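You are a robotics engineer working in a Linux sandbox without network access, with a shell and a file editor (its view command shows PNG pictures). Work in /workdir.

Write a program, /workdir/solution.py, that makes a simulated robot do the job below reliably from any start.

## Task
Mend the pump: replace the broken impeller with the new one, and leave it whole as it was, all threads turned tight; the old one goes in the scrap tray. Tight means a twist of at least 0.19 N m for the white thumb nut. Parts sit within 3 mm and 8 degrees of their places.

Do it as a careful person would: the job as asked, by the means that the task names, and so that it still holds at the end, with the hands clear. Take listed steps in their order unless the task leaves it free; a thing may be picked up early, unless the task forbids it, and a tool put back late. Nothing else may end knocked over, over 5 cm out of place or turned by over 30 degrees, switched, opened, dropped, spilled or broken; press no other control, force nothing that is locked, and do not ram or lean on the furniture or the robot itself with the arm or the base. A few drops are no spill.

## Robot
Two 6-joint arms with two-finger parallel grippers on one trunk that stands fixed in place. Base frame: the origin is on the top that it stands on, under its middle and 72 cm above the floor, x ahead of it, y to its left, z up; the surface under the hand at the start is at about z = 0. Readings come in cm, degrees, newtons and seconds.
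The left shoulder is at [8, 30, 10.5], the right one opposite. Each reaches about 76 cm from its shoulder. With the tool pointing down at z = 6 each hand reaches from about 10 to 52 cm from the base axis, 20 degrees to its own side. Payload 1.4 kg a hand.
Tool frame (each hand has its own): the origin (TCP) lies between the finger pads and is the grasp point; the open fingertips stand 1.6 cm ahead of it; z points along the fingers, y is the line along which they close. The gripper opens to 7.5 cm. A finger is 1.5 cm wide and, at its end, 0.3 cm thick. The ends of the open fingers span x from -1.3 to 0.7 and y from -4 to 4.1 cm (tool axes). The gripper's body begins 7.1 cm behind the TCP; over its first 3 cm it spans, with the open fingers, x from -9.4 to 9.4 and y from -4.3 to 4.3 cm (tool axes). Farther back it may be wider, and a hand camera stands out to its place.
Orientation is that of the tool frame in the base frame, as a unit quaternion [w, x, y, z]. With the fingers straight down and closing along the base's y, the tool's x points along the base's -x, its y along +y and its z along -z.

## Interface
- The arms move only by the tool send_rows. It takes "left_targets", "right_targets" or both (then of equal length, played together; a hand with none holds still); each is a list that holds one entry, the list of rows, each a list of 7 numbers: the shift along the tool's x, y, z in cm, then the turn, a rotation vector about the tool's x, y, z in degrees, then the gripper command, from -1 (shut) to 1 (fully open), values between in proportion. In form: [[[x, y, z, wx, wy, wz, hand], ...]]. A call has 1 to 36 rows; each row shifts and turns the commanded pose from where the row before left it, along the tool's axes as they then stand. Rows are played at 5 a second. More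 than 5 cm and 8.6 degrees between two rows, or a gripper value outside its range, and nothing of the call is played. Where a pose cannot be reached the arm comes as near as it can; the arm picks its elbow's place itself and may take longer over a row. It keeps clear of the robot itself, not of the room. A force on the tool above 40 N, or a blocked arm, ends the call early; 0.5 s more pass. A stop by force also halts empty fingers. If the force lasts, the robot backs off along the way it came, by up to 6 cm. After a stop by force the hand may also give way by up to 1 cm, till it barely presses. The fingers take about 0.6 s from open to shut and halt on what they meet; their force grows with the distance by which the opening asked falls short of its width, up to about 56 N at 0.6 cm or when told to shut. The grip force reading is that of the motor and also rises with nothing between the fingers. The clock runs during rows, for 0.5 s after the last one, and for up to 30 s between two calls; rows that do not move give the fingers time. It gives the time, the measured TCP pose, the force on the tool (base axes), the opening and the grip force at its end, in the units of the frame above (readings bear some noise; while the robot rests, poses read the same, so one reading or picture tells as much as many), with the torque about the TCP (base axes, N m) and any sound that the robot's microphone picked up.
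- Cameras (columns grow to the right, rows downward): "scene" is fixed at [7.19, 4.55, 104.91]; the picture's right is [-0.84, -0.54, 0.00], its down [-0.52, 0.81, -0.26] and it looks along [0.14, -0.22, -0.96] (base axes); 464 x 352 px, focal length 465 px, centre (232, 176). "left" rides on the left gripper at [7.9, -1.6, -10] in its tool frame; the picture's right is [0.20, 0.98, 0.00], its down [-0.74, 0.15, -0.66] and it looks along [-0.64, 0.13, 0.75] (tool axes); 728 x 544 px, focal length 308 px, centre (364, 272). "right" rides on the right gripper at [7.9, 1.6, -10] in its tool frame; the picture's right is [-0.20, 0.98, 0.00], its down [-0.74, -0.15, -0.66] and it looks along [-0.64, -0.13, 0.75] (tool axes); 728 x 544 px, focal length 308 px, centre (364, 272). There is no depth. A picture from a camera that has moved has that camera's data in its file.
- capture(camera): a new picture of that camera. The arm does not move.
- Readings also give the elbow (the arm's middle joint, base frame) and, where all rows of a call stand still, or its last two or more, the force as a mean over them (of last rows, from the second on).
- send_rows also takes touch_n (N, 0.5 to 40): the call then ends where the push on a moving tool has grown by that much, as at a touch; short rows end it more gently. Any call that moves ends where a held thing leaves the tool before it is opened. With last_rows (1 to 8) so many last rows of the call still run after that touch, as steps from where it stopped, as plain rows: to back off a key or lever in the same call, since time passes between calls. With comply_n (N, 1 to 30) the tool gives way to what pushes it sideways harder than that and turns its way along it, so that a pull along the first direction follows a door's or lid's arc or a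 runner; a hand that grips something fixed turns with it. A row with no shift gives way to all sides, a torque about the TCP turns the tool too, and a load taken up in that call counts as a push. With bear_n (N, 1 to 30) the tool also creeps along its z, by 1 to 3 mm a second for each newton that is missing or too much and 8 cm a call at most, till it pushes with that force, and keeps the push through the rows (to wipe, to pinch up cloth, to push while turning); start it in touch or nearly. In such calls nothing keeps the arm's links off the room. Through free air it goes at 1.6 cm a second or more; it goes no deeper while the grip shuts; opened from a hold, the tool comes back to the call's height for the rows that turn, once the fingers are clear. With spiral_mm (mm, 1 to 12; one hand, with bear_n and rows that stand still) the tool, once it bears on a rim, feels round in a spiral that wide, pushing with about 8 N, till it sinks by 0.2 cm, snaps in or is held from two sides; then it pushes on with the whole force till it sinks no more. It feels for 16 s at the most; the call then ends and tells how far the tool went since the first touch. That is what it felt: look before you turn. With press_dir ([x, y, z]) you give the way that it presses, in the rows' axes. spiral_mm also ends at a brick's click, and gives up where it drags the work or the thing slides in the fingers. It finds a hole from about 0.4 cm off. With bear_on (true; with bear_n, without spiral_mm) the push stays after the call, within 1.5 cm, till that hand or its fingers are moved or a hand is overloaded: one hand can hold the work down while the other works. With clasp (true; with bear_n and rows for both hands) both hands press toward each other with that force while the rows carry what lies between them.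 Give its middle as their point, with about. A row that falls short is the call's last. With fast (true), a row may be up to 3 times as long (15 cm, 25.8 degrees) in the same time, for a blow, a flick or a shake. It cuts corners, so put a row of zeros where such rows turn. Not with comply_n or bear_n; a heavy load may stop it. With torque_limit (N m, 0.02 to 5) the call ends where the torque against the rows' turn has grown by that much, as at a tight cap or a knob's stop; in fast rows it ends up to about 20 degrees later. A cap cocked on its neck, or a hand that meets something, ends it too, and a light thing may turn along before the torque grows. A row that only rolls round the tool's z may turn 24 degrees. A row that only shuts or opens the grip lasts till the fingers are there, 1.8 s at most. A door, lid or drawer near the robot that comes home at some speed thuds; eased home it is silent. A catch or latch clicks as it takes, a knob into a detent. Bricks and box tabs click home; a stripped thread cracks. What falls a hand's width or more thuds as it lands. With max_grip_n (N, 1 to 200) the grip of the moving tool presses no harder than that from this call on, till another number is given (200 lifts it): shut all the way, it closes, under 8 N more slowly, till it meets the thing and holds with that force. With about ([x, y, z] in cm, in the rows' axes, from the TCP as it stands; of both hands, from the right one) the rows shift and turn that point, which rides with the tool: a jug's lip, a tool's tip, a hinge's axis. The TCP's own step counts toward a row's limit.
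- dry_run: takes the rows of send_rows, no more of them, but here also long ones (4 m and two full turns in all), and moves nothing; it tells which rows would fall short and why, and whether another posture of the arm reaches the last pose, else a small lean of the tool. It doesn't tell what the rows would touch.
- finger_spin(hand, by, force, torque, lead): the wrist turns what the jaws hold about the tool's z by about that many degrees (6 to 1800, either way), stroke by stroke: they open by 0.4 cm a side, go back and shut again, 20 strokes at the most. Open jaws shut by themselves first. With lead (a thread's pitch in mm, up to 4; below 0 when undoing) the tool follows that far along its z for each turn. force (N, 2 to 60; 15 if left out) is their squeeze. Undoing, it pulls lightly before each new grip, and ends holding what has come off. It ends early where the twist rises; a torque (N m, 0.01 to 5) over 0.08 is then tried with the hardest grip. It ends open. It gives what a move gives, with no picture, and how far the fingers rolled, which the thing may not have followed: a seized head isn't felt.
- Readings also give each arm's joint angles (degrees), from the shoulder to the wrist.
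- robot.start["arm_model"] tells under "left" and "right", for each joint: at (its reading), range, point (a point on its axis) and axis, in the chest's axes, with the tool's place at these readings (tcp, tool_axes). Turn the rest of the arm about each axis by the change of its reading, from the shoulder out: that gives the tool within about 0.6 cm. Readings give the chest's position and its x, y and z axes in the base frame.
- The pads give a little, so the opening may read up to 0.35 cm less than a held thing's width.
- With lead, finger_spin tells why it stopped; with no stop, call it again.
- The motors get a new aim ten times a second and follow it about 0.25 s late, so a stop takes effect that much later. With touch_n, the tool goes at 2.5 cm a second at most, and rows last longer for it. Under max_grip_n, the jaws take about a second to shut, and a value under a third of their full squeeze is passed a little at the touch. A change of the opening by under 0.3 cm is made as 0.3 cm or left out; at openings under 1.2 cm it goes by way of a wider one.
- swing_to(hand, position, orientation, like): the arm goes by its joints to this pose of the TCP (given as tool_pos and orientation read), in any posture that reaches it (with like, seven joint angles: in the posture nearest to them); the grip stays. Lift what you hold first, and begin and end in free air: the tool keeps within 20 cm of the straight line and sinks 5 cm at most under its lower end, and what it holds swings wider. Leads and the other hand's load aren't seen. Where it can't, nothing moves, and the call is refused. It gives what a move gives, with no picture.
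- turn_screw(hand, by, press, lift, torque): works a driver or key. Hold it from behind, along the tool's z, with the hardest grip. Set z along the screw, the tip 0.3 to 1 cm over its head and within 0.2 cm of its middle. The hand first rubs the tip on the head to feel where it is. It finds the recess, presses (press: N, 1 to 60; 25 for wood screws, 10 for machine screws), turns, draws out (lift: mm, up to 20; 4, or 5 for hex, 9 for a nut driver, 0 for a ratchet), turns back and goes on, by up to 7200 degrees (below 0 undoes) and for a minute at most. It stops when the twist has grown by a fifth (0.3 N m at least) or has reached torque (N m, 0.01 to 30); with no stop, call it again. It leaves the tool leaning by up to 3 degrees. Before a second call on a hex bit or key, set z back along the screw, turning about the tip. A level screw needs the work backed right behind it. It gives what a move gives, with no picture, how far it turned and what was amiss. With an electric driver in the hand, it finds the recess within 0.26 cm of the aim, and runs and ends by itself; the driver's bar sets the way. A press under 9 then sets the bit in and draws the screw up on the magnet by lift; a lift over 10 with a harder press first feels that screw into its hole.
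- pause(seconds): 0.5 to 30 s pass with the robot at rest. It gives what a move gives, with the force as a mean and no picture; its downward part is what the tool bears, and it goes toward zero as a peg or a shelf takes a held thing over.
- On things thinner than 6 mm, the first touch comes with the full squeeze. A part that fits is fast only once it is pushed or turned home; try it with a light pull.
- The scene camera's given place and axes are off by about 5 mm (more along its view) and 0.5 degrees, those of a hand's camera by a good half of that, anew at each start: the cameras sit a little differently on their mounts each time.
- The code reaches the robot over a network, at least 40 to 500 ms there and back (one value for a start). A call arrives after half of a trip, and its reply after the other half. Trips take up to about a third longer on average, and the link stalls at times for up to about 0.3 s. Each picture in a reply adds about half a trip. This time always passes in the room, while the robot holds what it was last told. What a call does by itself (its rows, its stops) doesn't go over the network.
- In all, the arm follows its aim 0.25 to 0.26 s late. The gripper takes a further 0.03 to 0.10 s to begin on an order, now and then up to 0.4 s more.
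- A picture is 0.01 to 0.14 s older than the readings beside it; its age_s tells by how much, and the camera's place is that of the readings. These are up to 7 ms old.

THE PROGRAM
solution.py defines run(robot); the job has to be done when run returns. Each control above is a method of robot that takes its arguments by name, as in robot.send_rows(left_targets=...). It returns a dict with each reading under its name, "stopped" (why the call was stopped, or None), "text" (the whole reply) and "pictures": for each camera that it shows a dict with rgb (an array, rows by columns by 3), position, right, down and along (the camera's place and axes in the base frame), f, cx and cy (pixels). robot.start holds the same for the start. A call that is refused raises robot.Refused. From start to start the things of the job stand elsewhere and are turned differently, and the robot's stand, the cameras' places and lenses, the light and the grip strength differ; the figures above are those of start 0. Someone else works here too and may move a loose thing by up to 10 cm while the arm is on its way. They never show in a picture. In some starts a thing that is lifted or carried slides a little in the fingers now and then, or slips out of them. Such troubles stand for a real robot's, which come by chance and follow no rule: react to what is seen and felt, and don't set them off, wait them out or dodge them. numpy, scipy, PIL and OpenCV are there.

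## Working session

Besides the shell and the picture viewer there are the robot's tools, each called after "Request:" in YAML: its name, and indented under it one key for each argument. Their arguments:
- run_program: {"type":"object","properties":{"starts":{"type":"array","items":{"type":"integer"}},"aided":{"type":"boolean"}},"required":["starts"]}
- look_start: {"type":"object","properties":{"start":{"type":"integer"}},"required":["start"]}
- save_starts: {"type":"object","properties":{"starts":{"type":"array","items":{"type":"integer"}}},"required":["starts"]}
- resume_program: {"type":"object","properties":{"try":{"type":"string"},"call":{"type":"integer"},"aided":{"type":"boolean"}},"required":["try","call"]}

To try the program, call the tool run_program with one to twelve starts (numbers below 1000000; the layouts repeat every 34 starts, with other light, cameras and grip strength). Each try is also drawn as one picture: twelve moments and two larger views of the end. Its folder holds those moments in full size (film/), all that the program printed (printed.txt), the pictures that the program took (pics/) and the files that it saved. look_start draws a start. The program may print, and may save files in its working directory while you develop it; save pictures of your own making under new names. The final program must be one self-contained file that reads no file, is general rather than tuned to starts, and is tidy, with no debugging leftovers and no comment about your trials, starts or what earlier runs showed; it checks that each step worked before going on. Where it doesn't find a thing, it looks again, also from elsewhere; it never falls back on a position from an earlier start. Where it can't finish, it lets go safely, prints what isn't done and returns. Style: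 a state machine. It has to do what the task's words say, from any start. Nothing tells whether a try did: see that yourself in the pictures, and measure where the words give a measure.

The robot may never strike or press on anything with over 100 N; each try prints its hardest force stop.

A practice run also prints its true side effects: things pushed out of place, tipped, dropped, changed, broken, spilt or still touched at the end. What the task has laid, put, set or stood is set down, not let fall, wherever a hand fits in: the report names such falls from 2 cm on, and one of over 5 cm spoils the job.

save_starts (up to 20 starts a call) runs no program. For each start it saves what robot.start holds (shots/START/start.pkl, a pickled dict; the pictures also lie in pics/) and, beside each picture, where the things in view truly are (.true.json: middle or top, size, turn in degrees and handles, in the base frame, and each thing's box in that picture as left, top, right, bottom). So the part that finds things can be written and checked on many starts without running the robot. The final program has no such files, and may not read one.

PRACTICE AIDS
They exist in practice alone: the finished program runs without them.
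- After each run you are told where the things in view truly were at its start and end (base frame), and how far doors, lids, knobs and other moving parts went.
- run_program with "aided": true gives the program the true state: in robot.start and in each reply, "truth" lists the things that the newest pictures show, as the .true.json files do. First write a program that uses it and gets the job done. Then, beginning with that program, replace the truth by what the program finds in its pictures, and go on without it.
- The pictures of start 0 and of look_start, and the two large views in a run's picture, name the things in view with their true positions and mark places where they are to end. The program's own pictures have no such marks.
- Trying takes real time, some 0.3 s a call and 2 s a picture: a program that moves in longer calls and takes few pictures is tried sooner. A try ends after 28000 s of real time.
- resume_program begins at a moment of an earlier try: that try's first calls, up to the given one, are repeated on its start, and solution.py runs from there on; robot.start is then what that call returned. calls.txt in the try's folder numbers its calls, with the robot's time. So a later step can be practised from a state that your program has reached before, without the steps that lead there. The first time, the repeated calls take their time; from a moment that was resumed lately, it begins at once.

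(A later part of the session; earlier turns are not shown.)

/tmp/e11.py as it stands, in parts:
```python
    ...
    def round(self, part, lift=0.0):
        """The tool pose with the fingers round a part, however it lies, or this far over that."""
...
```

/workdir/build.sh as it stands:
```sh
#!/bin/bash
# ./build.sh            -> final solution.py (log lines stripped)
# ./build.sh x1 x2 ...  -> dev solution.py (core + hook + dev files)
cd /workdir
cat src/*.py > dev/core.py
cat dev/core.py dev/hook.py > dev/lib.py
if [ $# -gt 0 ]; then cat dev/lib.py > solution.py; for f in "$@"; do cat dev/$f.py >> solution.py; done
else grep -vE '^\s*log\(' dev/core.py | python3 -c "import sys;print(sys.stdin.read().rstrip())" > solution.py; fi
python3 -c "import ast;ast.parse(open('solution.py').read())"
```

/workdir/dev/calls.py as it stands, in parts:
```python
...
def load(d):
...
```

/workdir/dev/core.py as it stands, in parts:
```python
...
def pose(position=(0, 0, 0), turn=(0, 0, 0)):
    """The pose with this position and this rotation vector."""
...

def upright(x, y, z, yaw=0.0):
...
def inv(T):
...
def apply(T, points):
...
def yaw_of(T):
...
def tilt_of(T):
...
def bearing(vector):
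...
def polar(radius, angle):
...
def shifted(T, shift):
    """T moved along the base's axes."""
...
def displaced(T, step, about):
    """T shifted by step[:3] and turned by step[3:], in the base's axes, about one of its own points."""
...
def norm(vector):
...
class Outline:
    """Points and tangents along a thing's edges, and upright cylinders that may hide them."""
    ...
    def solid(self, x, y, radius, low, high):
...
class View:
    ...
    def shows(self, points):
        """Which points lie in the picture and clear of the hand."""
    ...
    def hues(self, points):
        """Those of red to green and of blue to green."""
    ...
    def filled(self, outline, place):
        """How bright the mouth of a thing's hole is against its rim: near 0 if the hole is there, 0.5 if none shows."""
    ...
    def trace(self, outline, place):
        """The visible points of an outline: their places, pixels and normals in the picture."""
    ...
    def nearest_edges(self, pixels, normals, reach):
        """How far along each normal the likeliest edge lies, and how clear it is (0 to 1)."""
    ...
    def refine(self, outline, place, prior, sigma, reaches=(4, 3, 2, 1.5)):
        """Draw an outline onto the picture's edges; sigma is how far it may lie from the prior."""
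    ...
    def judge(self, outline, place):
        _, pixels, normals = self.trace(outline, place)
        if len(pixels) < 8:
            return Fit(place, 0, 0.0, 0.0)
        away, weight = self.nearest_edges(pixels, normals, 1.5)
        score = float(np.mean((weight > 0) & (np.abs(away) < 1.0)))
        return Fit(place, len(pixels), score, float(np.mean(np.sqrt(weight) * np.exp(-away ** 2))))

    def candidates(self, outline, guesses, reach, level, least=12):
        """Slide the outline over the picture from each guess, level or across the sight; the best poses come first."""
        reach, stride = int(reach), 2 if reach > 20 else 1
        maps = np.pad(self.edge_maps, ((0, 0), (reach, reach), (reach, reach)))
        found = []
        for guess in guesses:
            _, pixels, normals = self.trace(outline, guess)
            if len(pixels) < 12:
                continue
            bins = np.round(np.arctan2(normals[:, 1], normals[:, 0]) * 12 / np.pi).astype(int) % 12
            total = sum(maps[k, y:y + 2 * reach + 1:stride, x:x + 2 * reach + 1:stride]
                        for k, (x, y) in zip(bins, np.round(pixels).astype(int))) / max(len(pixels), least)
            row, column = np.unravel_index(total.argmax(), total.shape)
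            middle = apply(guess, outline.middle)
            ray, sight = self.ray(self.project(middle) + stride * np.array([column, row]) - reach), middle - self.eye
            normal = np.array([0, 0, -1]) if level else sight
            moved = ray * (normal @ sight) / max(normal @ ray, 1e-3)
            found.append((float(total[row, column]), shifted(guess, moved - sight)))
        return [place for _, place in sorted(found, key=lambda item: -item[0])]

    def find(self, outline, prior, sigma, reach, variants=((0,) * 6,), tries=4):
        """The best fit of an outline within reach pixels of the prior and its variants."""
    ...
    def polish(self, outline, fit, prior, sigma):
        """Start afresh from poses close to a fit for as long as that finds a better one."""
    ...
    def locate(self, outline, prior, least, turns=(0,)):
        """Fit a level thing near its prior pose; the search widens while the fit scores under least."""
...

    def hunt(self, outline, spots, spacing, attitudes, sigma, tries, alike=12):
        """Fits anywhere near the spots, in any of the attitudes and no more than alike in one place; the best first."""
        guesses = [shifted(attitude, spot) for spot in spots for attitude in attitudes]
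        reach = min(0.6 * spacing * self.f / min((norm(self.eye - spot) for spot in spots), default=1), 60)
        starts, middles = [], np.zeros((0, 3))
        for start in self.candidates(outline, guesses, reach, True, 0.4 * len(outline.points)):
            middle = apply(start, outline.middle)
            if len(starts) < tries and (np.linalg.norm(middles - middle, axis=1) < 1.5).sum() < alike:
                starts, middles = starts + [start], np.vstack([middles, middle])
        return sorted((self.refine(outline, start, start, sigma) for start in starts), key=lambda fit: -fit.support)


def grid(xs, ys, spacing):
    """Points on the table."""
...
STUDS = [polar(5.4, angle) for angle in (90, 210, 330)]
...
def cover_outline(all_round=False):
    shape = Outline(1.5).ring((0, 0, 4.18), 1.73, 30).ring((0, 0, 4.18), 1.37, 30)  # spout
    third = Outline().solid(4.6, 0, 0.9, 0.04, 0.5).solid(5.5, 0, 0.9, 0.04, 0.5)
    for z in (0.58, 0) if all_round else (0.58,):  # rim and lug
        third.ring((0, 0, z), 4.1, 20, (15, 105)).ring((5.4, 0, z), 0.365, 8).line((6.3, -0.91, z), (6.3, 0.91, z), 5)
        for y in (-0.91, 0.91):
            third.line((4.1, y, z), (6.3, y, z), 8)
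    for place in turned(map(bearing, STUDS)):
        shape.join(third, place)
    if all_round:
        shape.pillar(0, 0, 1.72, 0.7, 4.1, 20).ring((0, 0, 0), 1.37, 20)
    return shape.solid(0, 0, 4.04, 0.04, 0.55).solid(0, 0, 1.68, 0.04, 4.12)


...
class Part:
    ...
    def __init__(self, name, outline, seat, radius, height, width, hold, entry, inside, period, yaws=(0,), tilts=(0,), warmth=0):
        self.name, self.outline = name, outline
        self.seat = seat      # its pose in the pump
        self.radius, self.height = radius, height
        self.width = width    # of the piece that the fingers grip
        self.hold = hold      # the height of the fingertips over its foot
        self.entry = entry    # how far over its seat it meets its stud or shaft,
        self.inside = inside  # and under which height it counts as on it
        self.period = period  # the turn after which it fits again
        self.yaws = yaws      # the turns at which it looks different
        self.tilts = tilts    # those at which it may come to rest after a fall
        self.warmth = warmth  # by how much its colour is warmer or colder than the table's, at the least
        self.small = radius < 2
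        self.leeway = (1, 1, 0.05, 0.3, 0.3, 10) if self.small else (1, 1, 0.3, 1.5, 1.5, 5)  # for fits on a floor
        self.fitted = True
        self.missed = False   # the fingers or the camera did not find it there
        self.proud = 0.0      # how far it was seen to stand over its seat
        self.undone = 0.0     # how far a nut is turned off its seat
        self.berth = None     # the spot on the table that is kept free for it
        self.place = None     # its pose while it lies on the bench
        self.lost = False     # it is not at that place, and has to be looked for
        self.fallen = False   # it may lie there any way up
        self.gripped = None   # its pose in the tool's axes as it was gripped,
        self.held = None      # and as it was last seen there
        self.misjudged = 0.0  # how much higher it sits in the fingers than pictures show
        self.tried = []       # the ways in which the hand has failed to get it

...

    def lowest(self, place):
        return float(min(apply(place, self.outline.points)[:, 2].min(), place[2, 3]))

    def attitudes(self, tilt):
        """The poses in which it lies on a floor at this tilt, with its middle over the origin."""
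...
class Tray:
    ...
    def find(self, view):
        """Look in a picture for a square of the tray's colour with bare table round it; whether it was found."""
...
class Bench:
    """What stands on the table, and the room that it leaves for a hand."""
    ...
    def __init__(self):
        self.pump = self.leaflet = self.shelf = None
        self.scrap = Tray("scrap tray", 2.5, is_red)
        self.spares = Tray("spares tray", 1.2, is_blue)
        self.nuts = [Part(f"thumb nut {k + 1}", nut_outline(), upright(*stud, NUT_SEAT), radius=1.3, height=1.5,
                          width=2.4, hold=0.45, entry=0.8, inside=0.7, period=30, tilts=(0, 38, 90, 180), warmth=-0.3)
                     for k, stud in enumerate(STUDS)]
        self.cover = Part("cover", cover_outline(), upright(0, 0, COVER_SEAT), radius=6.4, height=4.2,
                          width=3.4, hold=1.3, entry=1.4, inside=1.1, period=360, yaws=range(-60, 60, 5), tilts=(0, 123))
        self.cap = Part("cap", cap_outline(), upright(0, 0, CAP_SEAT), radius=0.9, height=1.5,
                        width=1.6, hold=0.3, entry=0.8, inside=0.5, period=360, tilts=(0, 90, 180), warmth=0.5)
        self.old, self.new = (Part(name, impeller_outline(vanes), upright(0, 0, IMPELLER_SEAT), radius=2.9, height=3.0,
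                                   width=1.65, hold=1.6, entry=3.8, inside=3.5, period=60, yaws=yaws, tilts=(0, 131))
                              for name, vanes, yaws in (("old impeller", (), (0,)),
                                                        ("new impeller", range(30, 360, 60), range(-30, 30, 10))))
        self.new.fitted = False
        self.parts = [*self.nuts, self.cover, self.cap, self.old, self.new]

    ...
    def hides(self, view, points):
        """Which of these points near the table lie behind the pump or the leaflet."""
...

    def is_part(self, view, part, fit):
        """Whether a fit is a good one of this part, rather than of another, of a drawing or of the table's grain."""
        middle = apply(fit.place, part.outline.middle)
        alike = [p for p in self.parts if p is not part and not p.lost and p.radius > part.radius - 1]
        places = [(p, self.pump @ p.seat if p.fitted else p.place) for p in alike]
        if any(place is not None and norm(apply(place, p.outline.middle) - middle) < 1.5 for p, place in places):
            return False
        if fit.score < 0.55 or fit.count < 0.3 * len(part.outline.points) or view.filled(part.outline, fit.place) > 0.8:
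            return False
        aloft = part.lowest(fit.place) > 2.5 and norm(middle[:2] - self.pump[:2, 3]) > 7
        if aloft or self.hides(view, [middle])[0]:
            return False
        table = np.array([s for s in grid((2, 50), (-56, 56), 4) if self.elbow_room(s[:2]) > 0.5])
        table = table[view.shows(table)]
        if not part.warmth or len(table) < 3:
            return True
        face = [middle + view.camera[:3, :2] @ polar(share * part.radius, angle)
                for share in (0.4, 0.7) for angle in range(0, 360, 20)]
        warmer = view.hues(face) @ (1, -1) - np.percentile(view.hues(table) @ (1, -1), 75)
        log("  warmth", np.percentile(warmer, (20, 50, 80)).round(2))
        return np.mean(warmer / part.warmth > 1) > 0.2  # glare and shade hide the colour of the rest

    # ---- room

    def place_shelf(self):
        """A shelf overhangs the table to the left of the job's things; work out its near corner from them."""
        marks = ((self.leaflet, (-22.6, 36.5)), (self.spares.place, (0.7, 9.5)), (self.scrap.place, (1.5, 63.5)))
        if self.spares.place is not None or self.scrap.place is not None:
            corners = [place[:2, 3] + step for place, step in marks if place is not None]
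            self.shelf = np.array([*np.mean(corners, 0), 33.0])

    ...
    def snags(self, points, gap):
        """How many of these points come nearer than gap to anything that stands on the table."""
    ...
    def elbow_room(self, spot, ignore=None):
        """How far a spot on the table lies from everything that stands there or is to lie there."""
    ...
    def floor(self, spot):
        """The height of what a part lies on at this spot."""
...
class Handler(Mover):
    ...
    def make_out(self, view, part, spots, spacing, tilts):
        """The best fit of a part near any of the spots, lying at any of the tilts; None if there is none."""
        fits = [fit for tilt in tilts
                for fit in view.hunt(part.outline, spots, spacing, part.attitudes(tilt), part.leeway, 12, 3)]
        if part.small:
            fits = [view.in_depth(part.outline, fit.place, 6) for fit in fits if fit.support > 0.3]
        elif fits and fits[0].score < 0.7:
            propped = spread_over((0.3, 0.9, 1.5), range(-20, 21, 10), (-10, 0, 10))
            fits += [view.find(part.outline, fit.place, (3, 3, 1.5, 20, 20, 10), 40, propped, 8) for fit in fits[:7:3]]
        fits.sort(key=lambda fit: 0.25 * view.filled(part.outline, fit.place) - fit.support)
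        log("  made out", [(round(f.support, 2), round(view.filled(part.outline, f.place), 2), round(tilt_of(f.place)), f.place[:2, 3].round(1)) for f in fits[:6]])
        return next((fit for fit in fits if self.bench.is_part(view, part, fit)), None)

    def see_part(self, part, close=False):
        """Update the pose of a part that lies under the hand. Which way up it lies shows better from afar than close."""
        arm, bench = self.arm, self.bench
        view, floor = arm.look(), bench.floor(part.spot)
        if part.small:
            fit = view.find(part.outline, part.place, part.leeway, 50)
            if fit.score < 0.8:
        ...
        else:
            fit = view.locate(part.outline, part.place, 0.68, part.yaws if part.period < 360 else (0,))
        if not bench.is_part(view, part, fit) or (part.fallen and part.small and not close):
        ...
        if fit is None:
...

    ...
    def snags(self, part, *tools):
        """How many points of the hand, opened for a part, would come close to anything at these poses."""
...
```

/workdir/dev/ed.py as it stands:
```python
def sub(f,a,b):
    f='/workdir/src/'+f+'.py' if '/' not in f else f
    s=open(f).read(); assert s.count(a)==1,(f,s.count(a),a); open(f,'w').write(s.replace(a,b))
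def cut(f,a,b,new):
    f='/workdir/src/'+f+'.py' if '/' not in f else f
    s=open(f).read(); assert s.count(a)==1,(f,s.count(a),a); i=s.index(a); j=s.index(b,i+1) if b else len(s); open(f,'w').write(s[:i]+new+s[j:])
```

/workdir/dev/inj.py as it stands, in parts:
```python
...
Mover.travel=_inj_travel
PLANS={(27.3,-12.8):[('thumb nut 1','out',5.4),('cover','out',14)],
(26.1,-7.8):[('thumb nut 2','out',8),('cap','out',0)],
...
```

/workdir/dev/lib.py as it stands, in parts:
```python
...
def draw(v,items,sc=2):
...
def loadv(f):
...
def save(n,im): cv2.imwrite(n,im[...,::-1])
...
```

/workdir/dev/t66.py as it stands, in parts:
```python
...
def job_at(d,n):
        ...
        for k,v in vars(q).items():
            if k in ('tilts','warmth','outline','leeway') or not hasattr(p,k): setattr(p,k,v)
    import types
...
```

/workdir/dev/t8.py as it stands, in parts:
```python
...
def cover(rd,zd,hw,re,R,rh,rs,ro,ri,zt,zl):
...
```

View /tmp/m.png

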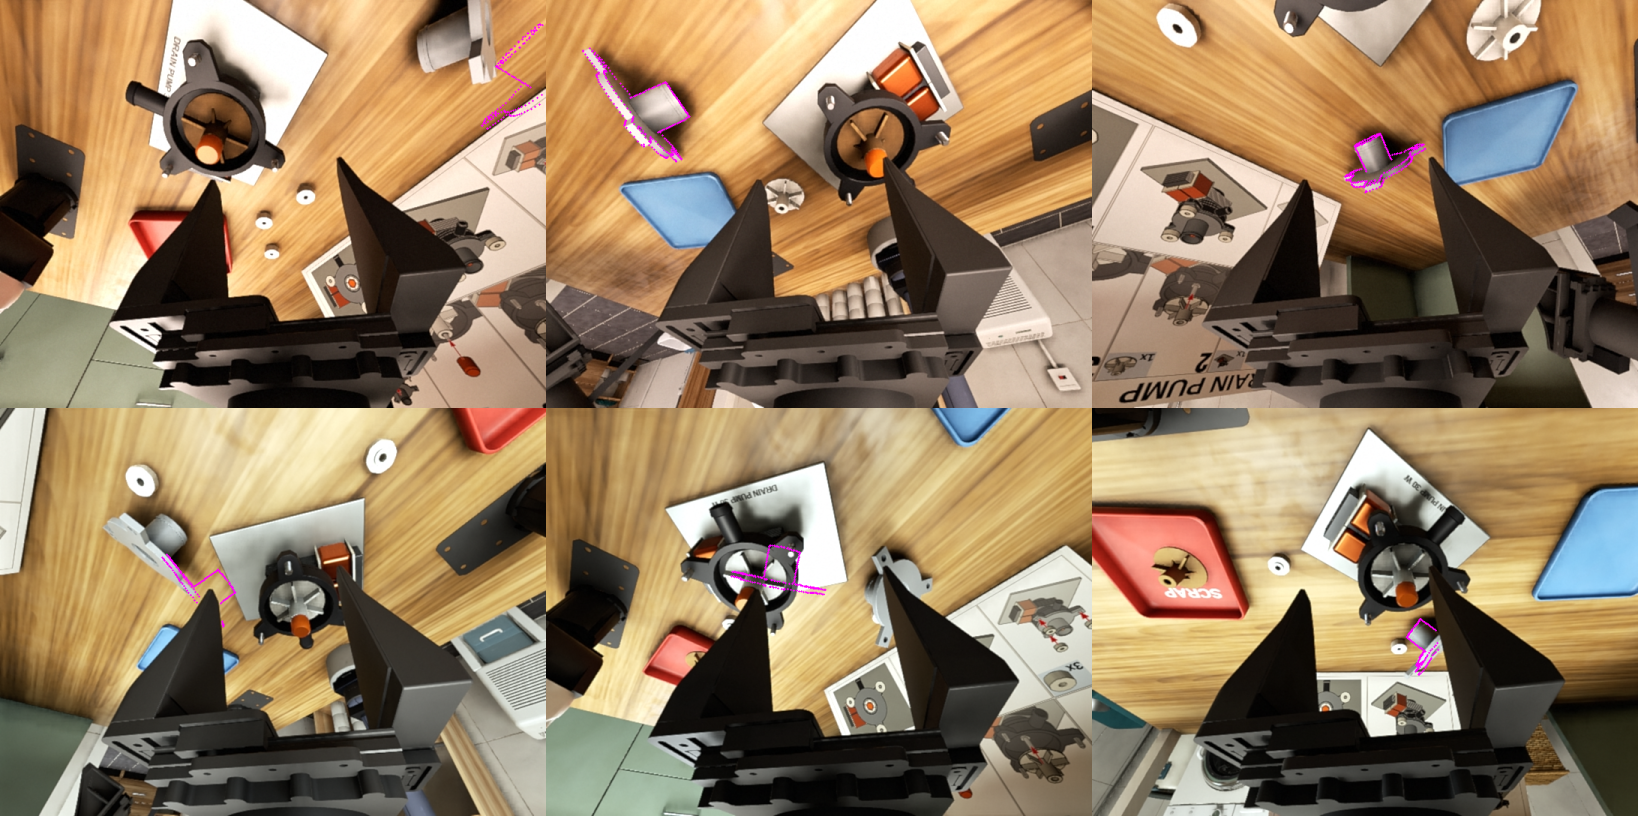

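```bash
cd /workdir && cat > dev/t72.py <<'EOF'
import sys,time; sys.path.insert(0,'dev')
from t70 import *
ims=[]
for s,n,spot in (('032_start462',294,(35.4,-2.7)),('032_start462',298,(35.4,-2.7)),('032_start462',302,(35.4,-2.7))):
    d='runs/'+s; job=job_at(d,n); b=job.bench; p=b.cover; v,_=loadv(glob.glob(f'{d}/v{n:03d}_*.pkl')[0]); o=p.outline=cover_outline(True)
    A=[shifted(a,(*spot,0)) for a in p.attitudes(123)]
    G=[shifted(displaced(a,np.array([0,0,dz,*(a[:3,2]*r)]),o.middle),(0,0,0)) for a in A for r in range(-60,60,10) for dz in (0,0.7)]
    C=v.candidates(o,G,50,True)[:10]
    fits=sorted((v.polish(o,v.refine(o,c,c,(2,2,1,10,10,10)),c,(2,2,1,10,10,10)) for c in C),key=lambda f:-f.support)
    print([(round(f.score,2),round(f.support,2),f.count,round(tilt_of(f.place)),apply(f.place,p.outline.middle).round(1).tolist(),round(bearing(f.place[:2,2])),round(bearing(-f.place[2,:2])%120)) for f in fits[:3]])
    ims.append(draw(v,[(p.outline,fits[0].place)],1))
print([ (m,t) for m,_,k,o,pp in load(d) for t in o.get('truth',[]) or [] if 'cover' in t['name'] and m>290][:2])
save('/tmp/m.png',np.hstack(ims))
EOF
python3 dev/t72.py
```

```text
[(0.51, 0.38, 274, 126, [35.4, -2.0, 1.2], -107, 62), (0.42, 0.31, 259, 122, [35.4, -3.4, 3.7], -108, 61), (0.42, 0.3, 261, 122, [35.4, -3.4, 3.6], -108, 61)]
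[(0.54, 0.42, 190, 135, [35.6, -2.5, 3.5], -105, 53), (0.45, 0.36, 179, 131, [35.5, -2.4, 4.1], -103, 53), (0.42, 0.33, 126, 121, [36.5, -2.2, 3.5], -97, 46)]
[(0.59, 0.46, 177, 124, [34.6, -3.0, 3.7], -119, 78), (0.6, 0.46, 176, 124, [34.6, -2.9, 3.6], -118, 78), (0.59, 0.46, 181, 125, [34.6, -3.0, 3.7], -119, 103)]
[]
```

View /tmp/m.png

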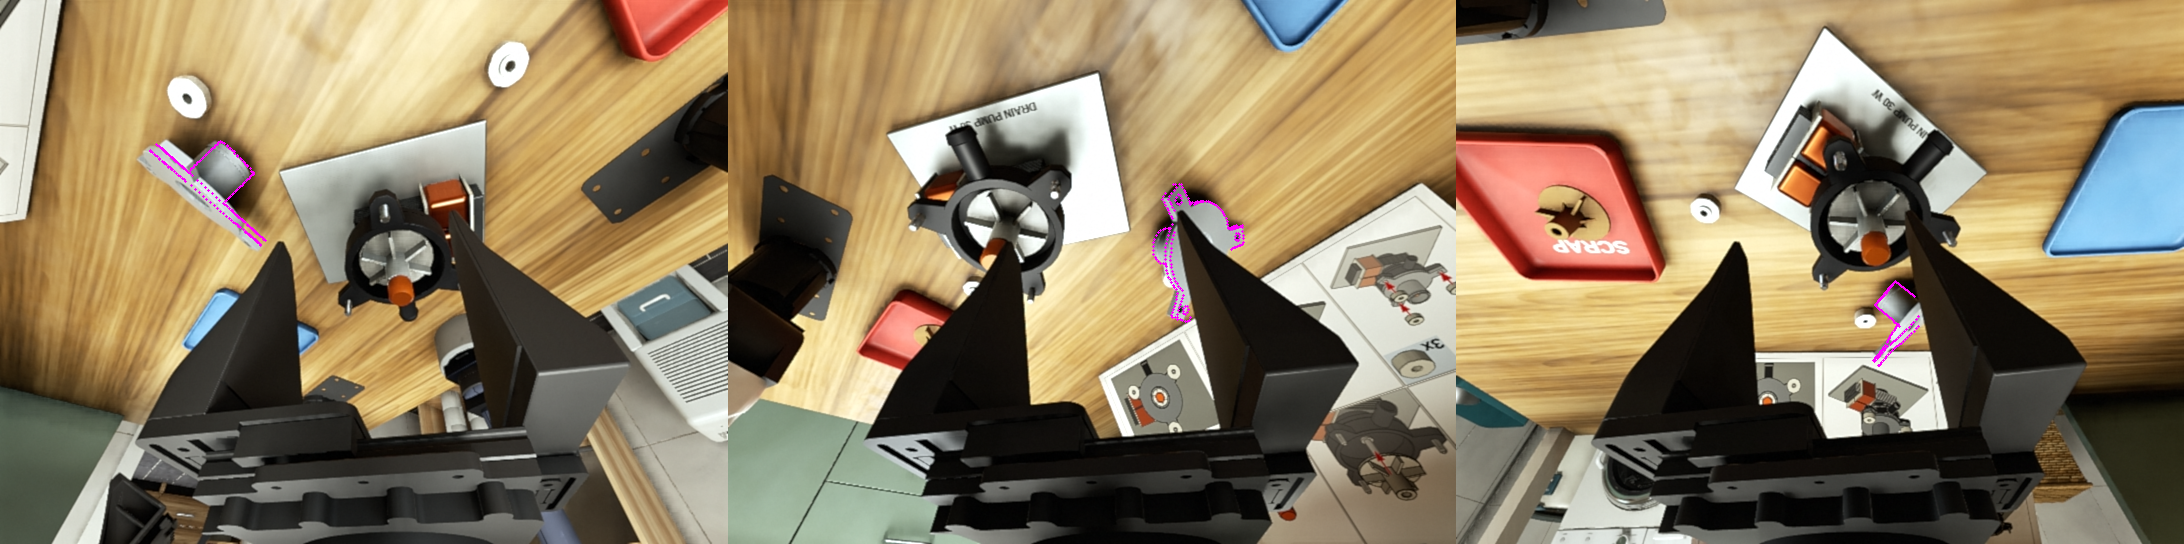

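```bash
cd /workdir && cat > /tmp/e5.py <<'EOF'
import sys; sys.path.insert(0,'dev')
from ed import *
sub('e_bench','''        self.name, self.outline = name, outline
''','''        self.name, self.outline = name, outline
        self.all_round = outline  # with the edges that show only when it has tipped over
''')
sub('e_bench','''    def lowest(self, place):''','''    def outline_at(self, place):
        return self.outline if tilt_of(place) < 60 else self.all_round

    def lowest(self, place):''')
sub('e_bench','''        self.new.fitted = False
''','''        self.cover.all_round, self.new.fitted = cover_outline(all_round=True), False
''')
sub('f2_handler','''        fits = [fit for tilt in tilts
                for fit in view.hunt(part.outline, spots, spacing, part.attitudes(tilt), part.leeway, 12, 3)]
''','''        fits = [fit for attitudes in map(part.attitudes, tilts)
                for fit in view.hunt(part.outline_at(attitudes[0]), spots, spacing, attitudes, part.leeway, 12, 3)]
        fits.sort(key=lambda fit: -fit.support)
''')
sub('f2_handler','''            fits += [view.find(part.outline, fit.place, (3, 3, 1.5, 20, 20, 10), 40, propped, 8) for fit in fits[:7:3]]
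''','''            fits += [view.find(part.outline_at(fit.place), fit.place, (3, 3, 1.5, 20, 20, 10), 40, propped, 8)
                     for fit in fits[:12:2]]
''')
sub('f2_handler','''            fit = view.locate(part.outline, part.place, 0.68,''','''            fit = view.locate(part.outline_at(part.place), part.place, 0.68,''')
sub('c_shapes','third = Outline().solid(4.6, 0, 0.9, 0.04, 0.5).solid(5.5, 0, 0.9, 0.04, 0.5)','third = Outline().solid(4.6, 0, 0.9, 0.04, 0.5).solid(5.5, 0, 0.9, 0.04, 0.5)')
EOF
python3 /tmp/e5.py && ./build.sh xa && sed -i "s/if k in ('tilts','warmth','outline','leeway')/if k in ('tilts','warmth','outline','leeway','all_round')/" dev/t66.py && (python3 dev/t70.py 032_start471:{158,160,162,164,166,168,170,172}:3 032_start455:{163,165,169,171}:3 > /tmp/o1 2>&1 & python3 dev/t70.py 032_start462:{294,296,298,300,302,304,309,311,313,315}:3 > /tmp/o2 2>&1; wait); cat /tmp/o1 /tmp/o2
```

```text
032_start471/v158_search.pkl cover (0.7, 123, array([35.2, 11.1,  3.2])) (161, [34.3, 9.8, 3.5], -20.0, 123) 11s
032_start471/v160_search.pkl cover (0.69, 123, array([35.5, 10.7,  3.3])) (163, [34.3, 9.8, 3.5], -20.0, 123) 10s
032_start471/v162_search.pkl cover (0.85, 130, array([45.2, -4.4,  2.3])) (165, [34.3, 9.8, 3.5], -20.0, 123) 11s
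032_start471/v164_search.pkl cover (0.72, 123, array([35.6, 11. ,  3.4])) (167, [34.3, 9.8, 3.5], -20.0, 123) 11s
032_start471/v166_search.pkl cover (0.64, 141, array([ -2.4, -19.4,   3.3])) (169, [34.3, 9.8, 3.5], -20.0, 123) 11s
032_start471/v168_search.pkl cover (0.58, 131, array([26.1,  9.8,  2.5])) (171, [34.3, 9.8, 3.5], -20.0, 123) 10s
032_start471/v170_search.pkl cover (0.69, 131, array([20.6, 15.2,  1. ])) (173, [34.3, 9.8, 3.5], -20.0, 123) 10s
032_start471/v172_search.pkl cover (0.62, 128, array([ 30.6, -27. ,   2.3])) (175, [34.3, 9.8, 3.5], -20.0, 123) 10s
032_start455/v163_search.pkl cover (0.77, 3, array([ 26.6, -12.6,  10.5])) (166, [28.2, -11.2, 10.0], -82.0, 0) 6s
032_start455/v165_search.pkl cover (0.9, 5, array([ 26.6, -12.6,  10.6])) (168, [28.2, -11.2, 10.0], -82.0, 0) 9s
032_start455/v169_search.pkl cover (0.91, 4, array([ 26.7, -12.5,  10.6])) (172, [28.2, -11.2, 10.0], -82.0, 0) 10s
032_start455/v171_search.pkl cover (0.75, 123, array([45.4, -3. ,  2.9])) (174, [28.2, -11.2, 10.0], -82.0, 0) 5s
032_start462/v294_search.pkl cover None (136, [21.7, -8.6, 10.0], -129.0, 0) 10s
032_start462/v296_search.pkl cover (0.66, 128, array([ 23.5, -24.6,   4.2])) (136, [21.7, -8.6, 10.0], -129.0, 0) 11s
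032_start462/v298_search.pkl cover (0.65, 140, array([ 41.8, -14.8,   2.9])) (136, [21.7, -8.6, 10.0], -129.0, 0) 11s
032_start462/v300_search.pkl cover (0.79, 134, array([ 42.5, -17.2,   2.8])) (136, [21.7, -8.6, 10.0], -129.0, 0) 9s
032_start462/v302_search.pkl cover (0.59, 124, array([ 22.9, -25.4,   3. ])) (136, [21.7, -8.6, 10.0], -129.0, 0) 11s
032_start462/v304_search.pkl cover (0.78, 130, array([ 42.3, -19.1,   3.2])) (136, [21.7, -8.6, 10.0], -129.0, 0) 10s
032_start462/v309_search.pkl cover (0.75, 132, array([ 14.5, -26. ,   3. ])) (136, [21.7, -8.6, 10.0], -129.0, 0) 10s
032_start462/v311_search.pkl cover None (136, [21.7, -8.6, 10.0], -129.0, 0) 10s
032_start462/v313_search.pkl cover (0.8, 139, array([ 42.1, -15.3,   3.4])) (136, [21.7, -8.6, 10.0], -129.0, 0) 10s
032_start462/v315_search.pkl cover (0.75, 123, array([ 22.9, -24.9,   4.5])) (136, [21.7, -8.6, 10.0], -129.0, 0) 9s
```

```bash
cd /workdir && cat > dev/t73.py <<'EOF'
import sys,time; sys.path.insert(0,'dev')
from t70 import *
out=[]
old=Bench.is_part
def spy(b,v,p,fit):
    ok=old(b,v,p,fit)
    if ok or fit.score>.45 and norm(apply(fit.place,p.outline.middle)[:2]-TRUE)<2:
        o=p.outline_at(fit.place); _,px,nr=v.trace(o,fit.place); away,w=v.nearest_edges(px,nr,1.5)
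        ax=np.linalg.eigh(nr.T@nr)[1][:,0]; cw=(nr@ax)**2
        sup=np.sqrt(w)*np.exp(-away**2)
        table=np.array([s for s in grid((2,50),(-56,56),4) if b.elbow_room(s[:2])>0.5]); table=table[v.shows(table)]
        face=apply(fit.place,[(x,y,z) for z in (1.2,2.2,3.2) for x,y in ((0,0),(.8,0),(-.8,0),(0,.8),(0,-.8))])
        warm=v.hues(face)@(1,-1)-np.percentile(v.hues(table)@(1,-1),75)
        m=apply(fit.place,p.outline.middle)
        print('   ','TRUE ' if norm(m[:2]-TRUE)<2 else 'false',ok,round(fit.score,2),round(fit.support,2),fit.count,round(tilt_of(fit.place)),m.round(1),'cross share',cw.mean().round(2),'cross sup',(sup@cw/cw.sum()).round(2),'warm',np.percentile(warm,(20,50,80)).round(2),'shown',v.shows(face).mean().round(2),'snags',b.snags(apply(fit.place,o.points),-0.6))
    return False
Bench.is_part=spy
for a in sys.argv[1:]:
    s,n,k=a.split(':'); d=glob.glob(f'runs/*{s}')[-1]; n=int(n); job=job_at(d,n); b=job.bench; p=b.parts[int(k)]
    TRUE=np.array({'471':(35.4,10.9),'462':(35.3,-2.6),'455':(26.6,-12.6)}[s[-3:]])
    f=glob.glob(f'{d}/v{n:03d}_*.pkl')[0]; v,_=loadv(f); p.lost=True; p.place=upright(0,-99,0,yaw_of(p.place if p.place is not None else b.pump))
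    spots=[s for s in grid((0,52),(-62,62),4) if apply(inv(b.leaflet),s)[0]<0]+[apply(b.pump,(*s,0)) for s in (*STUDS,(0,0))]
    spots=np.array([(*s[:2],b.floor(s)) for s in spots]+[apply(b.pump@p.seat,(0,0,0.3))])
    whole=np.all([v.shows(spots+(*polar(2,a),0.5)) for a in range(0,360,90)],0)&~b.hides(v,spots+(0,0,.5))&(np.linalg.norm(spots-v.eye,axis=1)<38)
    print(a); job.main.make_out(v,p,spots[whole],4,p.tilts)
EOF
(python3 dev/t73.py 032_start471:{158,160,162,164,166,168,170,172}:3 032_start455:171:3 > /tmp/o1 2>&1 & python3 dev/t73.py 032_start462:{294,296,298,300,302,304,309,313,315}:3 > /tmp/o2 2>&1; wait); cat /tmp/o1 /tmp/o2 | cut -c1-150
```

```text
032_start471:158:3
    TRUE  True 0.7 0.53 198 123 [35.2 11.1  3.2] cross share 0.23 cross sup 0.39 warm [-0.7 -0.7 -0.6] shown 1.0 snags 0
    TRUE  True 0.66 0.49 201 123 [35.3 11.   3.2] cross share 0.23 cross sup 0.38 warm [-0.7 -0.7 -0.6] shown 1.0 snags 0
032_start471:160:3
    TRUE  True 0.69 0.56 299 123 [35.5 10.7  3.3] cross share 0.22 cross sup 0.39 warm [-0.8 -0.8 -0.8] shown 1.0 snags 0
    TRUE  True 0.69 0.55 298 123 [35.5 10.8  3.3] cross share 0.24 cross sup 0.35 warm [-0.8 -0.8 -0.8] shown 1.0 snags 0
    TRUE  True 0.67 0.55 299 123 [35.6 10.7  3.3] cross share 0.23 cross sup 0.38 warm [-0.8 -0.8 -0.8] shown 1.0 snags 0
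    false True 0.63 0.48 174 131 [ 10.8 -20.6   5.1] cross share 0.17 cross sup 0.07 warm [-0.7 -0.6 -0.6] shown 1.0 snags 69
032_start471:162:3
    false True 0.85 0.67 254 130 [45.2 -4.4  2.3] cross share 0.11 cross sup 0.02 warm [0.  0.1 0.1] shown 1.0 snags 0
    false True 0.82 0.61 226 130 [44.2 -8.8  3.4] cross share 0.12 cross sup 0.03 warm [0.1 0.1 0.1] shown 1.0 snags 0
    false True 0.77 0.6 285 130 [ 44.5 -16.3   3. ] cross share 0.15 cross sup 0.01 warm [0.1 0.1 0.2] shown 1.0 snags 0
    false True 0.77 0.6 315 132 [ 45.2 -17.1   2.9] cross share 0.14 cross sup 0.01 warm [-0.2  0.   0.1] shown 1.0 snags 6
    false True 0.62 0.53 332 130 [42.3  1.5  4.9] cross share 0.14 cross sup 0.02 warm [-0.  0.  0.] shown 1.0 snags 0
032_start471:164:3
    TRUE  True 0.72 0.56 217 123 [35.6 11.   3.4] cross share 0.25 cross sup 0.5 warm [-0.9 -0.9 -0.9] shown 1.0 snags 0
    TRUE  True 0.68 0.54 218 123 [35.7 11.1  3.3] cross share 0.26 cross sup 0.5 warm [-0.9 -0.9 -0.9] shown 1.0 snags 0
    TRUE  True 0.68 0.54 218 123 [35.7 11.1  3.3] cross share 0.26 cross sup 0.5 warm [-0.9 -0.9 -0.9] shown 1.0 snags 0
    false True 0.76 0.53 283 120 [ 4.5 19.   0.3] cross share 0.16 cross sup 0.12 warm [0.  0.  0.1] shown 1.0 snags 0
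    false True 0.56 0.46 232 131 [ 2.6 22.1  4.9] cross share 0.19 cross sup 0.07 warm [-0.1 -0.1 -0.1] shown 1.0 snags 82
    false True 0.57 0.41 317 120 [ 6.7 16.6  3. ] cross share 0.17 cross sup 0.07 warm [-0.1 -0.   0. ] shown 1.0 snags 0
    TRUE  False 0.54 0.4 218 123 [35.9 11.4  3. ] cross share 0.25 cross sup 0.38 warm [-0.9 -0.9 -0.9] shown 1.0 snags 0
    TRUE  False 0.48 0.37 252 133 [34.5 11.5  3.4] cross share 0.17 cross sup 0.09 warm [-0.9 -0.8 -0.6] shown 1.0 snags 0
    false True 0.56 0.32 186 122 [ 0.9 23.9  2.9] cross share 0.23 cross sup 0.08 warm [-0.1 -0.1 -0.1] shown 1.0 snags 102
032_start471:166:3
    false True 0.64 0.52 325 141 [ -2.4 -19.4   3.3] cross share 0.13 cross sup 0.01 warm [-0.1 -0.1  0.1] shown 1.0 snags 0
    false True 0.69 0.52 226 132 [ 5.2 -4.1  3.7] cross share 0.11 cross sup 0.01 warm [-0.5 -0.4  0.1] shown 0.27 snags 87
    false True 0.68 0.51 234 132 [ 5.3 -4.4  3.8] cross share 0.1 cross sup 0.03 warm [-0.5 -0.   0.1] shown 0.4 snags 83
    false True 0.6 0.5 261 120 [22.5 13.6  3. ] cross share 0.16 cross sup 0.14 warm [-0.1 -0.   0. ] shown 1.0 snags 0
    false True 0.7 0.5 202 130 [ 2.4 -5.3  2. ] cross share 0.1 cross sup 0.02 warm [-0.5 -0.2  0.1] shown 0.33 snags 60
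032_start471:168:3
    false True 0.58 0.48 240 131 [26.1  9.8  2.5] cross share 0.18 cross sup 0.38 warm [-0.1 -0.1 -0. ] shown 1.0 snags 0
032_start471:170:3
    false True 0.69 0.58 328 131 [20.6 15.2  1. ] cross share 0.13 cross sup 0.11 warm [0.  0.1 0.1] shown 1.0 snags 0
    false True 0.67 0.55 323 131 [19.9 13.9  2.7] cross share 0.14 cross sup 0.07 warm [-0.   0.1  0.1] shown 1.0 snags 0
    TRUE  True 0.59 0.46 298 123 [35.4 10.8  3.1] cross share 0.3 cross sup 0.41 warm [-0.8 -0.8 -0.8] shown 1.0 snags 0
    TRUE  True 0.61 0.46 297 123 [35.2 10.8  3.2] cross share 0.29 cross sup 0.4 warm [-0.8 -0.8 -0.8] shown 1.0 snags 0
    TRUE  True 0.58 0.45 298 123 [35.5 10.9  3.1] cross share 0.3 cross sup 0.41 warm [-0.8 -0.8 -0.8] shown 1.0 snags 0
    TRUE  True 0.59 0.45 297 123 [35.2 10.9  3.1] cross share 0.29 cross sup 0.39 warm [-0.8 -0.8 -0.8] shown 1.0 snags 0
    TRUE  False 0.46 0.34 297 125 [35.6 11.3  2.8] cross share 0.28 cross sup 0.4 warm [-0.8 -0.8 -0.7] shown 1.0 snags 0
032_start471:172:3
    false True 0.62 0.51 316 128 [ 30.6 -27.    2.3] cross share 0.13 cross sup 0.06 warm [-0.8 -0.2  0.2] shown 1.0 snags 0
    false True 0.61 0.51 315 128 [ 29.8 -26.8   3.1] cross share 0.14 cross sup 0.05 warm [-0.8 -0.3  0.1] shown 1.0 snags 0
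    false True 0.62 0.51 315 128 [ 29.8 -26.8   3.1] cross share 0.14 cross sup 0.05 warm [-0.8 -0.3  0.1] shown 1.0 snags 0
    false True 0.59 0.42 138 25 [ 47.  -19.3   1.8] cross share 0.08 cross sup 0.2 warm [-0.8 -0.6 -0.6] shown 1.0 snags 45
032_start455:171:3
    false True 0.75 0.61 263 123 [45.4 -3.   2.9] cross share 0.16 cross sup 0.0 warm [-0.   0.   0.1] shown 1.0 snags 172
    false True 0.61 0.54 300 123 [44.7 -2.3  2.9] cross share 0.14 cross sup 0.01 warm [-0. -0.  0.] shown 1.0 snags 156
    false True 0.6 0.54 310 123 [44.8  0.1  2.9] cross share 0.14 cross sup 0.0 warm [-0. -0.  0.] shown 1.0 snags 152
032_start462:294:3
032_start462:296:3
    false True 0.66 0.56 324 128 [ 23.5 -24.6   4.2] cross share 0.14 cross sup 0.17 warm [-0.4 -0.3  0.1] shown 1.0 snags 0
    false True 0.66 0.55 325 128 [ 22.2 -24.    4.8] cross share 0.13 cross sup 0.07 warm [-0.4 -0.3  0.1] shown 1.0 snags 0
    false True 0.56 0.46 313 115 [ 27.4 -29.3   3.8] cross share 0.14 cross sup 0.2 warm [-0.3 -0.1  0.1] shown 1.0 snags 0
032_start462:298:3
    false True 0.65 0.56 310 140 [ 41.8 -14.8   2.9] cross share 0.14 cross sup 0.01 warm [0.  0.1 0.1] shown 1.0 snags 0
    false True 0.65 0.45 269 142 [ 40.7 -15.5   4.8] cross share 0.18 cross sup 0.02 warm [-0.1  0.   0.1] shown 1.0 snags 0
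032_start462:300:3
    false True 0.79 0.63 295 134 [ 42.5 -17.2   2.8] cross share 0.15 cross sup 0.01 warm [0.  0.1 0.1] shown 1.0 snags 0
    false True 0.78 0.63 282 134 [ 43.2 -10.1   2.4] cross share 0.15 cross sup 0.01 warm [0.  0.  0.1] shown 1.0 snags 6
    false True 0.73 0.62 241 123 [ 23.9 -24.7   4.8] cross share 0.15 cross sup 0.05 warm [-0.4 -0.4 -0. ] shown 1.0 snags 0
    false True 0.73 0.62 239 123 [ 23.9 -24.6   5.1] cross share 0.15 cross sup 0.04 warm [-0.4 -0.4 -0. ] shown 1.0 snags 0
    false True 0.74 0.61 242 123 [ 24.2 -24.9   4.5] cross share 0.16 cross sup 0.06 warm [-0.4 -0.4  0. ] shown 1.0 snags 0
    false True 0.78 0.61 301 134 [ 42.8 -18.7   2.5] cross share 0.15 cross sup 0.02 warm [0.  0.  0.1] shown 1.0 snags 5
    false True 0.64 0.55 275 123 [ 23.7 -26.    2.9] cross share 0.16 cross sup 0.04 warm [-0.4 -0.3  0.1] shown 1.0 snags 0
032_start462:302:3
    false True 0.59 0.5 320 124 [ 22.9 -25.4   3. ] cross share 0.14 cross sup 0.13 warm [-0.3 -0.3 -0.1] shown 1.0 snags 0
    false True 0.58 0.49 313 124 [ 22.7 -25.4   2.9] cross share 0.14 cross sup 0.1 warm [-0.3 -0.3 -0. ] shown 1.0 snags 0
    false True 0.58 0.49 313 124 [ 22.8 -25.2   3.1] cross share 0.14 cross sup 0.12 warm [-0.3 -0.3 -0.1] shown 1.0 snags 0
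032_start462:304:3
    false True 0.78 0.61 296 130 [ 42.3 -19.1   3.2] cross share 0.15 cross sup 0.02 warm [0. 0. 0.] shown 1.0 snags 2
    false True 0.73 0.59 298 130 [ 42.3 -21.3   3.1] cross share 0.15 cross sup 0.02 warm [-0.1 -0.   0.1] shown 1.0 snags 0
    false True 0.76 0.58 304 130 [ 41.9 -20.1   3.7] cross share 0.16 cross sup 0.01 warm [-0.  0.  0.] shown 1.0 snags 0
    false True 0.75 0.58 291 130 [ 41.4 -19.5   4.2] cross share 0.16 cross sup 0.02 warm [-0.  0.  0.] shown 1.0 snags 0
    false True 0.59 0.48 122 115 [43.3  0.4  4.1] cross share 0.31 cross sup 0.04 warm [-0.6  0.   0.1] shown 1.0 snags 0
    false True 0.65 0.46 313 132 [41.7  6.1  4.2] cross share 0.14 cross sup 0.01 warm [-0. -0.  0.] shown 1.0 snags 0
032_start462:309:3
    false True 0.75 0.56 273 132 [ 14.5 -26.    3. ] cross share 0.15 cross sup 0.06 warm [-0.2 -0.1 -0.1] shown 1.0 snags 66
    false True 0.58 0.39 177 124 [15.5 12.   4.2] cross share 0.23 cross sup 0.03 warm [-0.2 -0.1 -0.1] shown 1.0 snags 0
032_start462:313:3
    false True 0.8 0.6 255 139 [ 42.1 -15.3   3.4] cross share 0.17 cross sup 0.01 warm [-0.   0.1  0.1] shown 1.0 snags 0
    false True 0.66 0.56 316 139 [ 41.9 -15.4   2.8] cross share 0.14 cross sup 0.01 warm [0.  0.1 0.1] shown 1.0 snags 0
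032_start462:315:3
    false True 0.75 0.64 208 123 [ 22.9 -24.9   4.5] cross share 0.13 cross sup 0.01 warm [-0.4 -0.4 -0.1] shown 0.87 snags 0
    false True 0.74 0.63 224 123 [ 23.9 -25.2   4.2] cross share 0.15 cross sup 0.05 warm [-0.4 -0.4 -0. ] shown 1.0 snags 0
    false True 0.74 0.62 238 123 [ 24.1 -24.9   4.6] cross share 0.15 cross sup 0.1 warm [-0.4 -0.4 -0.1] shown 1.0 snags 0
    false True 0.78 0.62 290 134 [ 42.1 -15.7   3.2] cross share 0.16 cross sup 0.02 warm [-0.   0.   0.1] shown 1.0 snags 0
    false True 0.64 0.56 264 123 [ 23.7 -26.    2.9] cross share 0.15 cross sup 0.04 warm [-0.4 -0.4  0. ] shown 1.0 snags 0
    false True 0.58 0.4 102 129 [ 41.4 -42.7   4.2] cross share 0.08 cross sup 0.0 warm [-0.4 -0.3 -0.3] shown 0.0 snags 0
```

```bash
cd /workdir && cat > /tmp/e6.py <<'EOF'
import sys; sys.path.insert(0,'dev')
from ed import *
cut('e_bench','    def is_part(self, view, part, fit):','    # ---- room','''    def colour_test(self, view, part):
        """A test of whether a picture shows the part's colour at a pose. Glare and shade may hide most of it."""
        table = np.array([s for s in grid((2, 50), (-56, 56), 4) if self.elbow_room(s[:2]) > 0.5])
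        table = table[view.shows(table)]
        if not part.warmth or len(table) < 3:
            return lambda place: True
        plain = np.percentile(view.hues(table) @ (1, -1), 75)
        face = [view.camera[:3, :2] @ polar(share * min(part.radius, 2.5), angle)
                for share in (0.4, 0.7) for angle in range(0, 360, 20)]

        def test(place):
            warmer = view.hues(apply(place, part.outline.middle) + face) @ (1, -1) - plain
            return np.mean(warmer / part.warmth > 1) > 0.2

        return test

    def is_part(self, view, part, fit):
        """Whether a fit is a good one of this part, rather than of another, of a drawing or of the table's grain."""
        outline, middle = part.outline_at(fit.place), apply(fit.place, part.outline.middle)
        alike = [p for p in self.parts if p is not part and not p.lost and p.radius > part.radius - 1]
        places = [(p, self.pump @ p.seat if p.fitted else p.place) for p in alike]
        if any(place is not None and norm(apply(place, p.outline.middle) - middle) < 1.5 for p, place in places):
            return False
        if fit.score < 0.55 or fit.count < 0.3 * len(part.outline.points) or view.filled(outline, fit.place) > 0.8:
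            return False
        aloft = part.lowest(fit.place) > 2.5 and norm(middle[:2] - self.pump[:2, 3]) > 7
        if aloft or self.hides(view, [middle])[0] or view.crosswise(outline, fit.place) < 0.22:
            return False
        return self.colour_test(view, part)(fit.place)

''')
sub('e_bench','yaws=range(-60, 60, 5), tilts=(0, 123))','yaws=range(-60, 60, 5),\n                          tilts=(0, 123), warmth=-0.4)')
sub('b_vision','''    def candidates(self,''','''    def crosswise(self, outline, place):
        """The support of those edges alone that run across most of the others; one straight line gives none."""
        _, pixels, normals = self.trace(outline, place)
        away, weight = self.nearest_edges(pixels, normals, 1.5)
        across = (normals @ np.linalg.eigh(normals.T @ normals)[1][:, 0]) ** 2
        return float(np.average(np.sqrt(weight) * np.exp(-away ** 2), weights=across + 1e-9))

    def candidates(self,''')
sub('b_vision','''sigma, tries, alike=12):
        """Fits anywhere near the spots, in any of the attitudes and no more than alike in one place; the best first."""''','''sigma, tries, alike=12, likely=lambda place: True):
        """Likely fits near any of the spots, in any of the attitudes, no more than alike in one place; the best first."""''')
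sub('b_vision','''(np.linalg.norm(middles - middle, axis=1) < 1.5).sum() < alike:''','''(np.linalg.norm(middles - middle, axis=1) < 1.5).sum() < alike and likely(start):''')
sub('f2_handler','''        fits = [fit for attitudes in map(part.attitudes, tilts)
                for fit in view.hunt(part.outline_at(attitudes[0]), spots, spacing, attitudes, part.leeway, 12, 3)]
        fits.sort(key=lambda fit: -fit.support)
''','''        coloured, fits = self.bench.colour_test(view, part), []
        for attitudes in map(part.attitudes, tilts):
            fits += view.hunt(part.outline_at(attitudes[0]), spots, spacing, attitudes, part.leeway, 12, 3, coloured)
        fits.sort(key=lambda fit: -fit.support - view.crosswise(part.outline_at(fit.place), fit.place))
''')
sub('b_vision','''        away, weight = self.nearest_edges(pixels, normals, 1.5)
        across = (normals''','''        if len(pixels) < 8:
            return 0.0
        away, weight = self.nearest_edges(pixels, normals, 1.5)
        across = (normals''')
EOF
python3 /tmp/e6.py && ./build.sh xa && (python3 dev/t70.py 032_start471:{158,160,162,164,166,168,170,172}:3 032_start455:{163,165,169,171}:3 > /tmp/o1 2>&1 & python3 dev/t70.py 032_start462:{294,296,298,300,302,304,309,311,313,315,317,319}:3 > /tmp/o2 2>&1; wait); cat /tmp/o1 /tmp/o2
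cat > dev/t74.py <<'EOF'
# colour test and crosswise support on all ordinary part sightings
import sys; sys.path.insert(0,'dev')
from t70 import *
import collections
R=collections.defaultdict(list)
for d in sorted(glob.glob('runs/029_*')+glob.glob('runs/032_*')):
    for f in sorted(glob.glob(d+'/v*.pkl')):
        tag=f.split('/')[-1][5:-4].replace('_',' ')
        if tag not in ('cover','cap','new impeller','old impeller','thumb nut 1'): continue
        v,D=loadv(f)
        if D['P'] is None: continue
        n=int(f.split('/')[-1][1:4]); b=job_at(d,n).bench; p=next(p for p in b.parts if p.name==tag)
        R[tag].append((round(v.crosswise(p.outline,D['P']),2),round(v.judge(p.outline,D['P']).score,2),bool(b.colour_test(v,p)(D['P'])),f[9:-4]))
for k,r in R.items(): print(k,len(r),sorted(r)[:4],'colour fails',[x for x in r if not x[2]])
EOF
python3 dev/t74.py
```

```text
032_start471/v158_search.pkl cover (0.7, 123, array([35.2, 11.1,  3.2])) (161, [34.3, 9.8, 3.5], -20.0, 123) 12s
032_start471/v160_search.pkl cover (0.7, 123, array([35.5, 10.7,  3.3])) (163, [34.3, 9.8, 3.5], -20.0, 123) 11s
032_start471/v162_search.pkl cover None (165, [34.3, 9.8, 3.5], -20.0, 123) 10s
032_start471/v164_search.pkl cover (0.72, 123, array([35.6, 11. ,  3.3])) (167, [34.3, 9.8, 3.5], -20.0, 123) 11s
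032_start471/v166_search.pkl cover (0.68, 141, array([-2. ,  6.3,  3.2])) (169, [34.3, 9.8, 3.5], -20.0, 123) 12s
032_start471/v168_search.pkl cover None (171, [34.3, 9.8, 3.5], -20.0, 123) 10s
032_start471/v170_search.pkl cover (0.59, 123, array([35.4, 10.8,  3.1])) (173, [34.3, 9.8, 3.5], -20.0, 123) 10s
032_start471/v172_search.pkl cover None (175, [34.3, 9.8, 3.5], -20.0, 123) 11s
032_start455/v163_search.pkl cover (0.77, 3, array([ 26.6, -12.6,  10.5])) (166, [28.2, -11.2, 10.0], -82.0, 0) 7s
032_start455/v165_search.pkl cover (0.9, 5, array([ 26.6, -12.6,  10.6])) (168, [28.2, -11.2, 10.0], -82.0, 0) 9s
032_start455/v169_search.pkl cover (0.91, 4, array([ 26.7, -12.5,  10.6])) (172, [28.2, -11.2, 10.0], -82.0, 0) 9s
032_start455/v171_search.pkl cover None (174, [28.2, -11.2, 10.0], -82.0, 0) 8s
032_start462/v294_search.pkl cover None (136, [21.7, -8.6, 10.0], -129.0, 0) 10s
032_start462/v296_search.pkl cover None (136, [21.7, -8.6, 10.0], -129.0, 0) 11s
032_start462/v298_search.pkl cover (0.72, 138, array([35.7, -2.6,  3.1])) (136, [21.7, -8.6, 10.0], -129.0, 0) 11s
032_start462/v300_search.pkl cover None (136, [21.7, -8.6, 10.0], -129.0, 0) 9s
032_start462/v302_search.pkl cover (0.73, 129, array([34.4, -3.3,  3.4])) (136, [21.7, -8.6, 10.0], -129.0, 0) 11s
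032_start462/v304_search.pkl cover (0.72, 138, array([35. , -3.2,  3.2])) (136, [21.7, -8.6, 10.0], -129.0, 0) 11s
032_start462/v309_search.pkl cover (0.64, 138, array([35.5, -2.9,  3.2])) (136, [21.7, -8.6, 10.0], -129.0, 0) 11s
032_start462/v311_search.pkl cover None (136, [21.7, -8.6, 10.0], -129.0, 0) 11s
032_start462/v313_search.pkl cover None (136, [21.7, -8.6, 10.0], -129.0, 0) 11s
032_start462/v315_search.pkl cover None (136, [21.7, -8.6, 10.0], -129.0, 0) 9s
032_start462/v317_search.pkl cover (0.72, 129, array([35.8, -2.9,  2.4])) (136, [21.7, -8.6, 10.0], -129.0, 0) 11s
032_start462/v319_search.pkl cover (0.75, 137, array([34.7, -3.8,  3.8])) (136, [21.7, -8.6, 10.0], -129.0, 0) 10s
new impeller 101 [(0.44, 0.63, True, 'start428/v235_new_impeller'), (0.46, 0.69, True, 'start467/v030_new_impeller'), (0.47, 0.65, True, 'start422/v026_new_impeller'), (0.48, 0.7, True, 'start431/v214_new_impeller')] colour fails []
thumb nut 1 67 [(0.4, 0.59, True, 'start470/v357_thumb_nut_1'), (0.42, 0.65, True, 'start443/v371_thumb_nut_1'), (0.46, 0.62, True, 'start455/v055_thumb_nut_1'), (0.46, 0.75, True, 'start470/v359_thumb_nut_1')] colour fails []
cover 67 [(0.0, 0.88, True, 'start471/v340_cover'), (0.0, 0.91, True, 'start471/v336_cover'), (0.11, 0.94, True, 'start462/v366_cover'), (0.13, 0.89, True, 'start471/v342_cover')] colour fails []
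cap 85 [(0.4, 0.55, True, 'start415/v264_cap'), (0.45, 0.74, True, 'start423/v260_cap'), (0.46, 0.59, True, 'start415/v273_cap'), (0.46, 0.65, True, 'start415/v249_cap')] colour fails []
old impeller 35 [(0.43, 0.58, True, 'start475/v175_old_impeller'), (0.5, 0.72, True, 'start475/v173_old_impeller'), (0.52, 0.68, True, 'start475/v185_old_impeller'), (0.54, 0.66, True, 'start469/v282_old_impeller')] colour fails []
```

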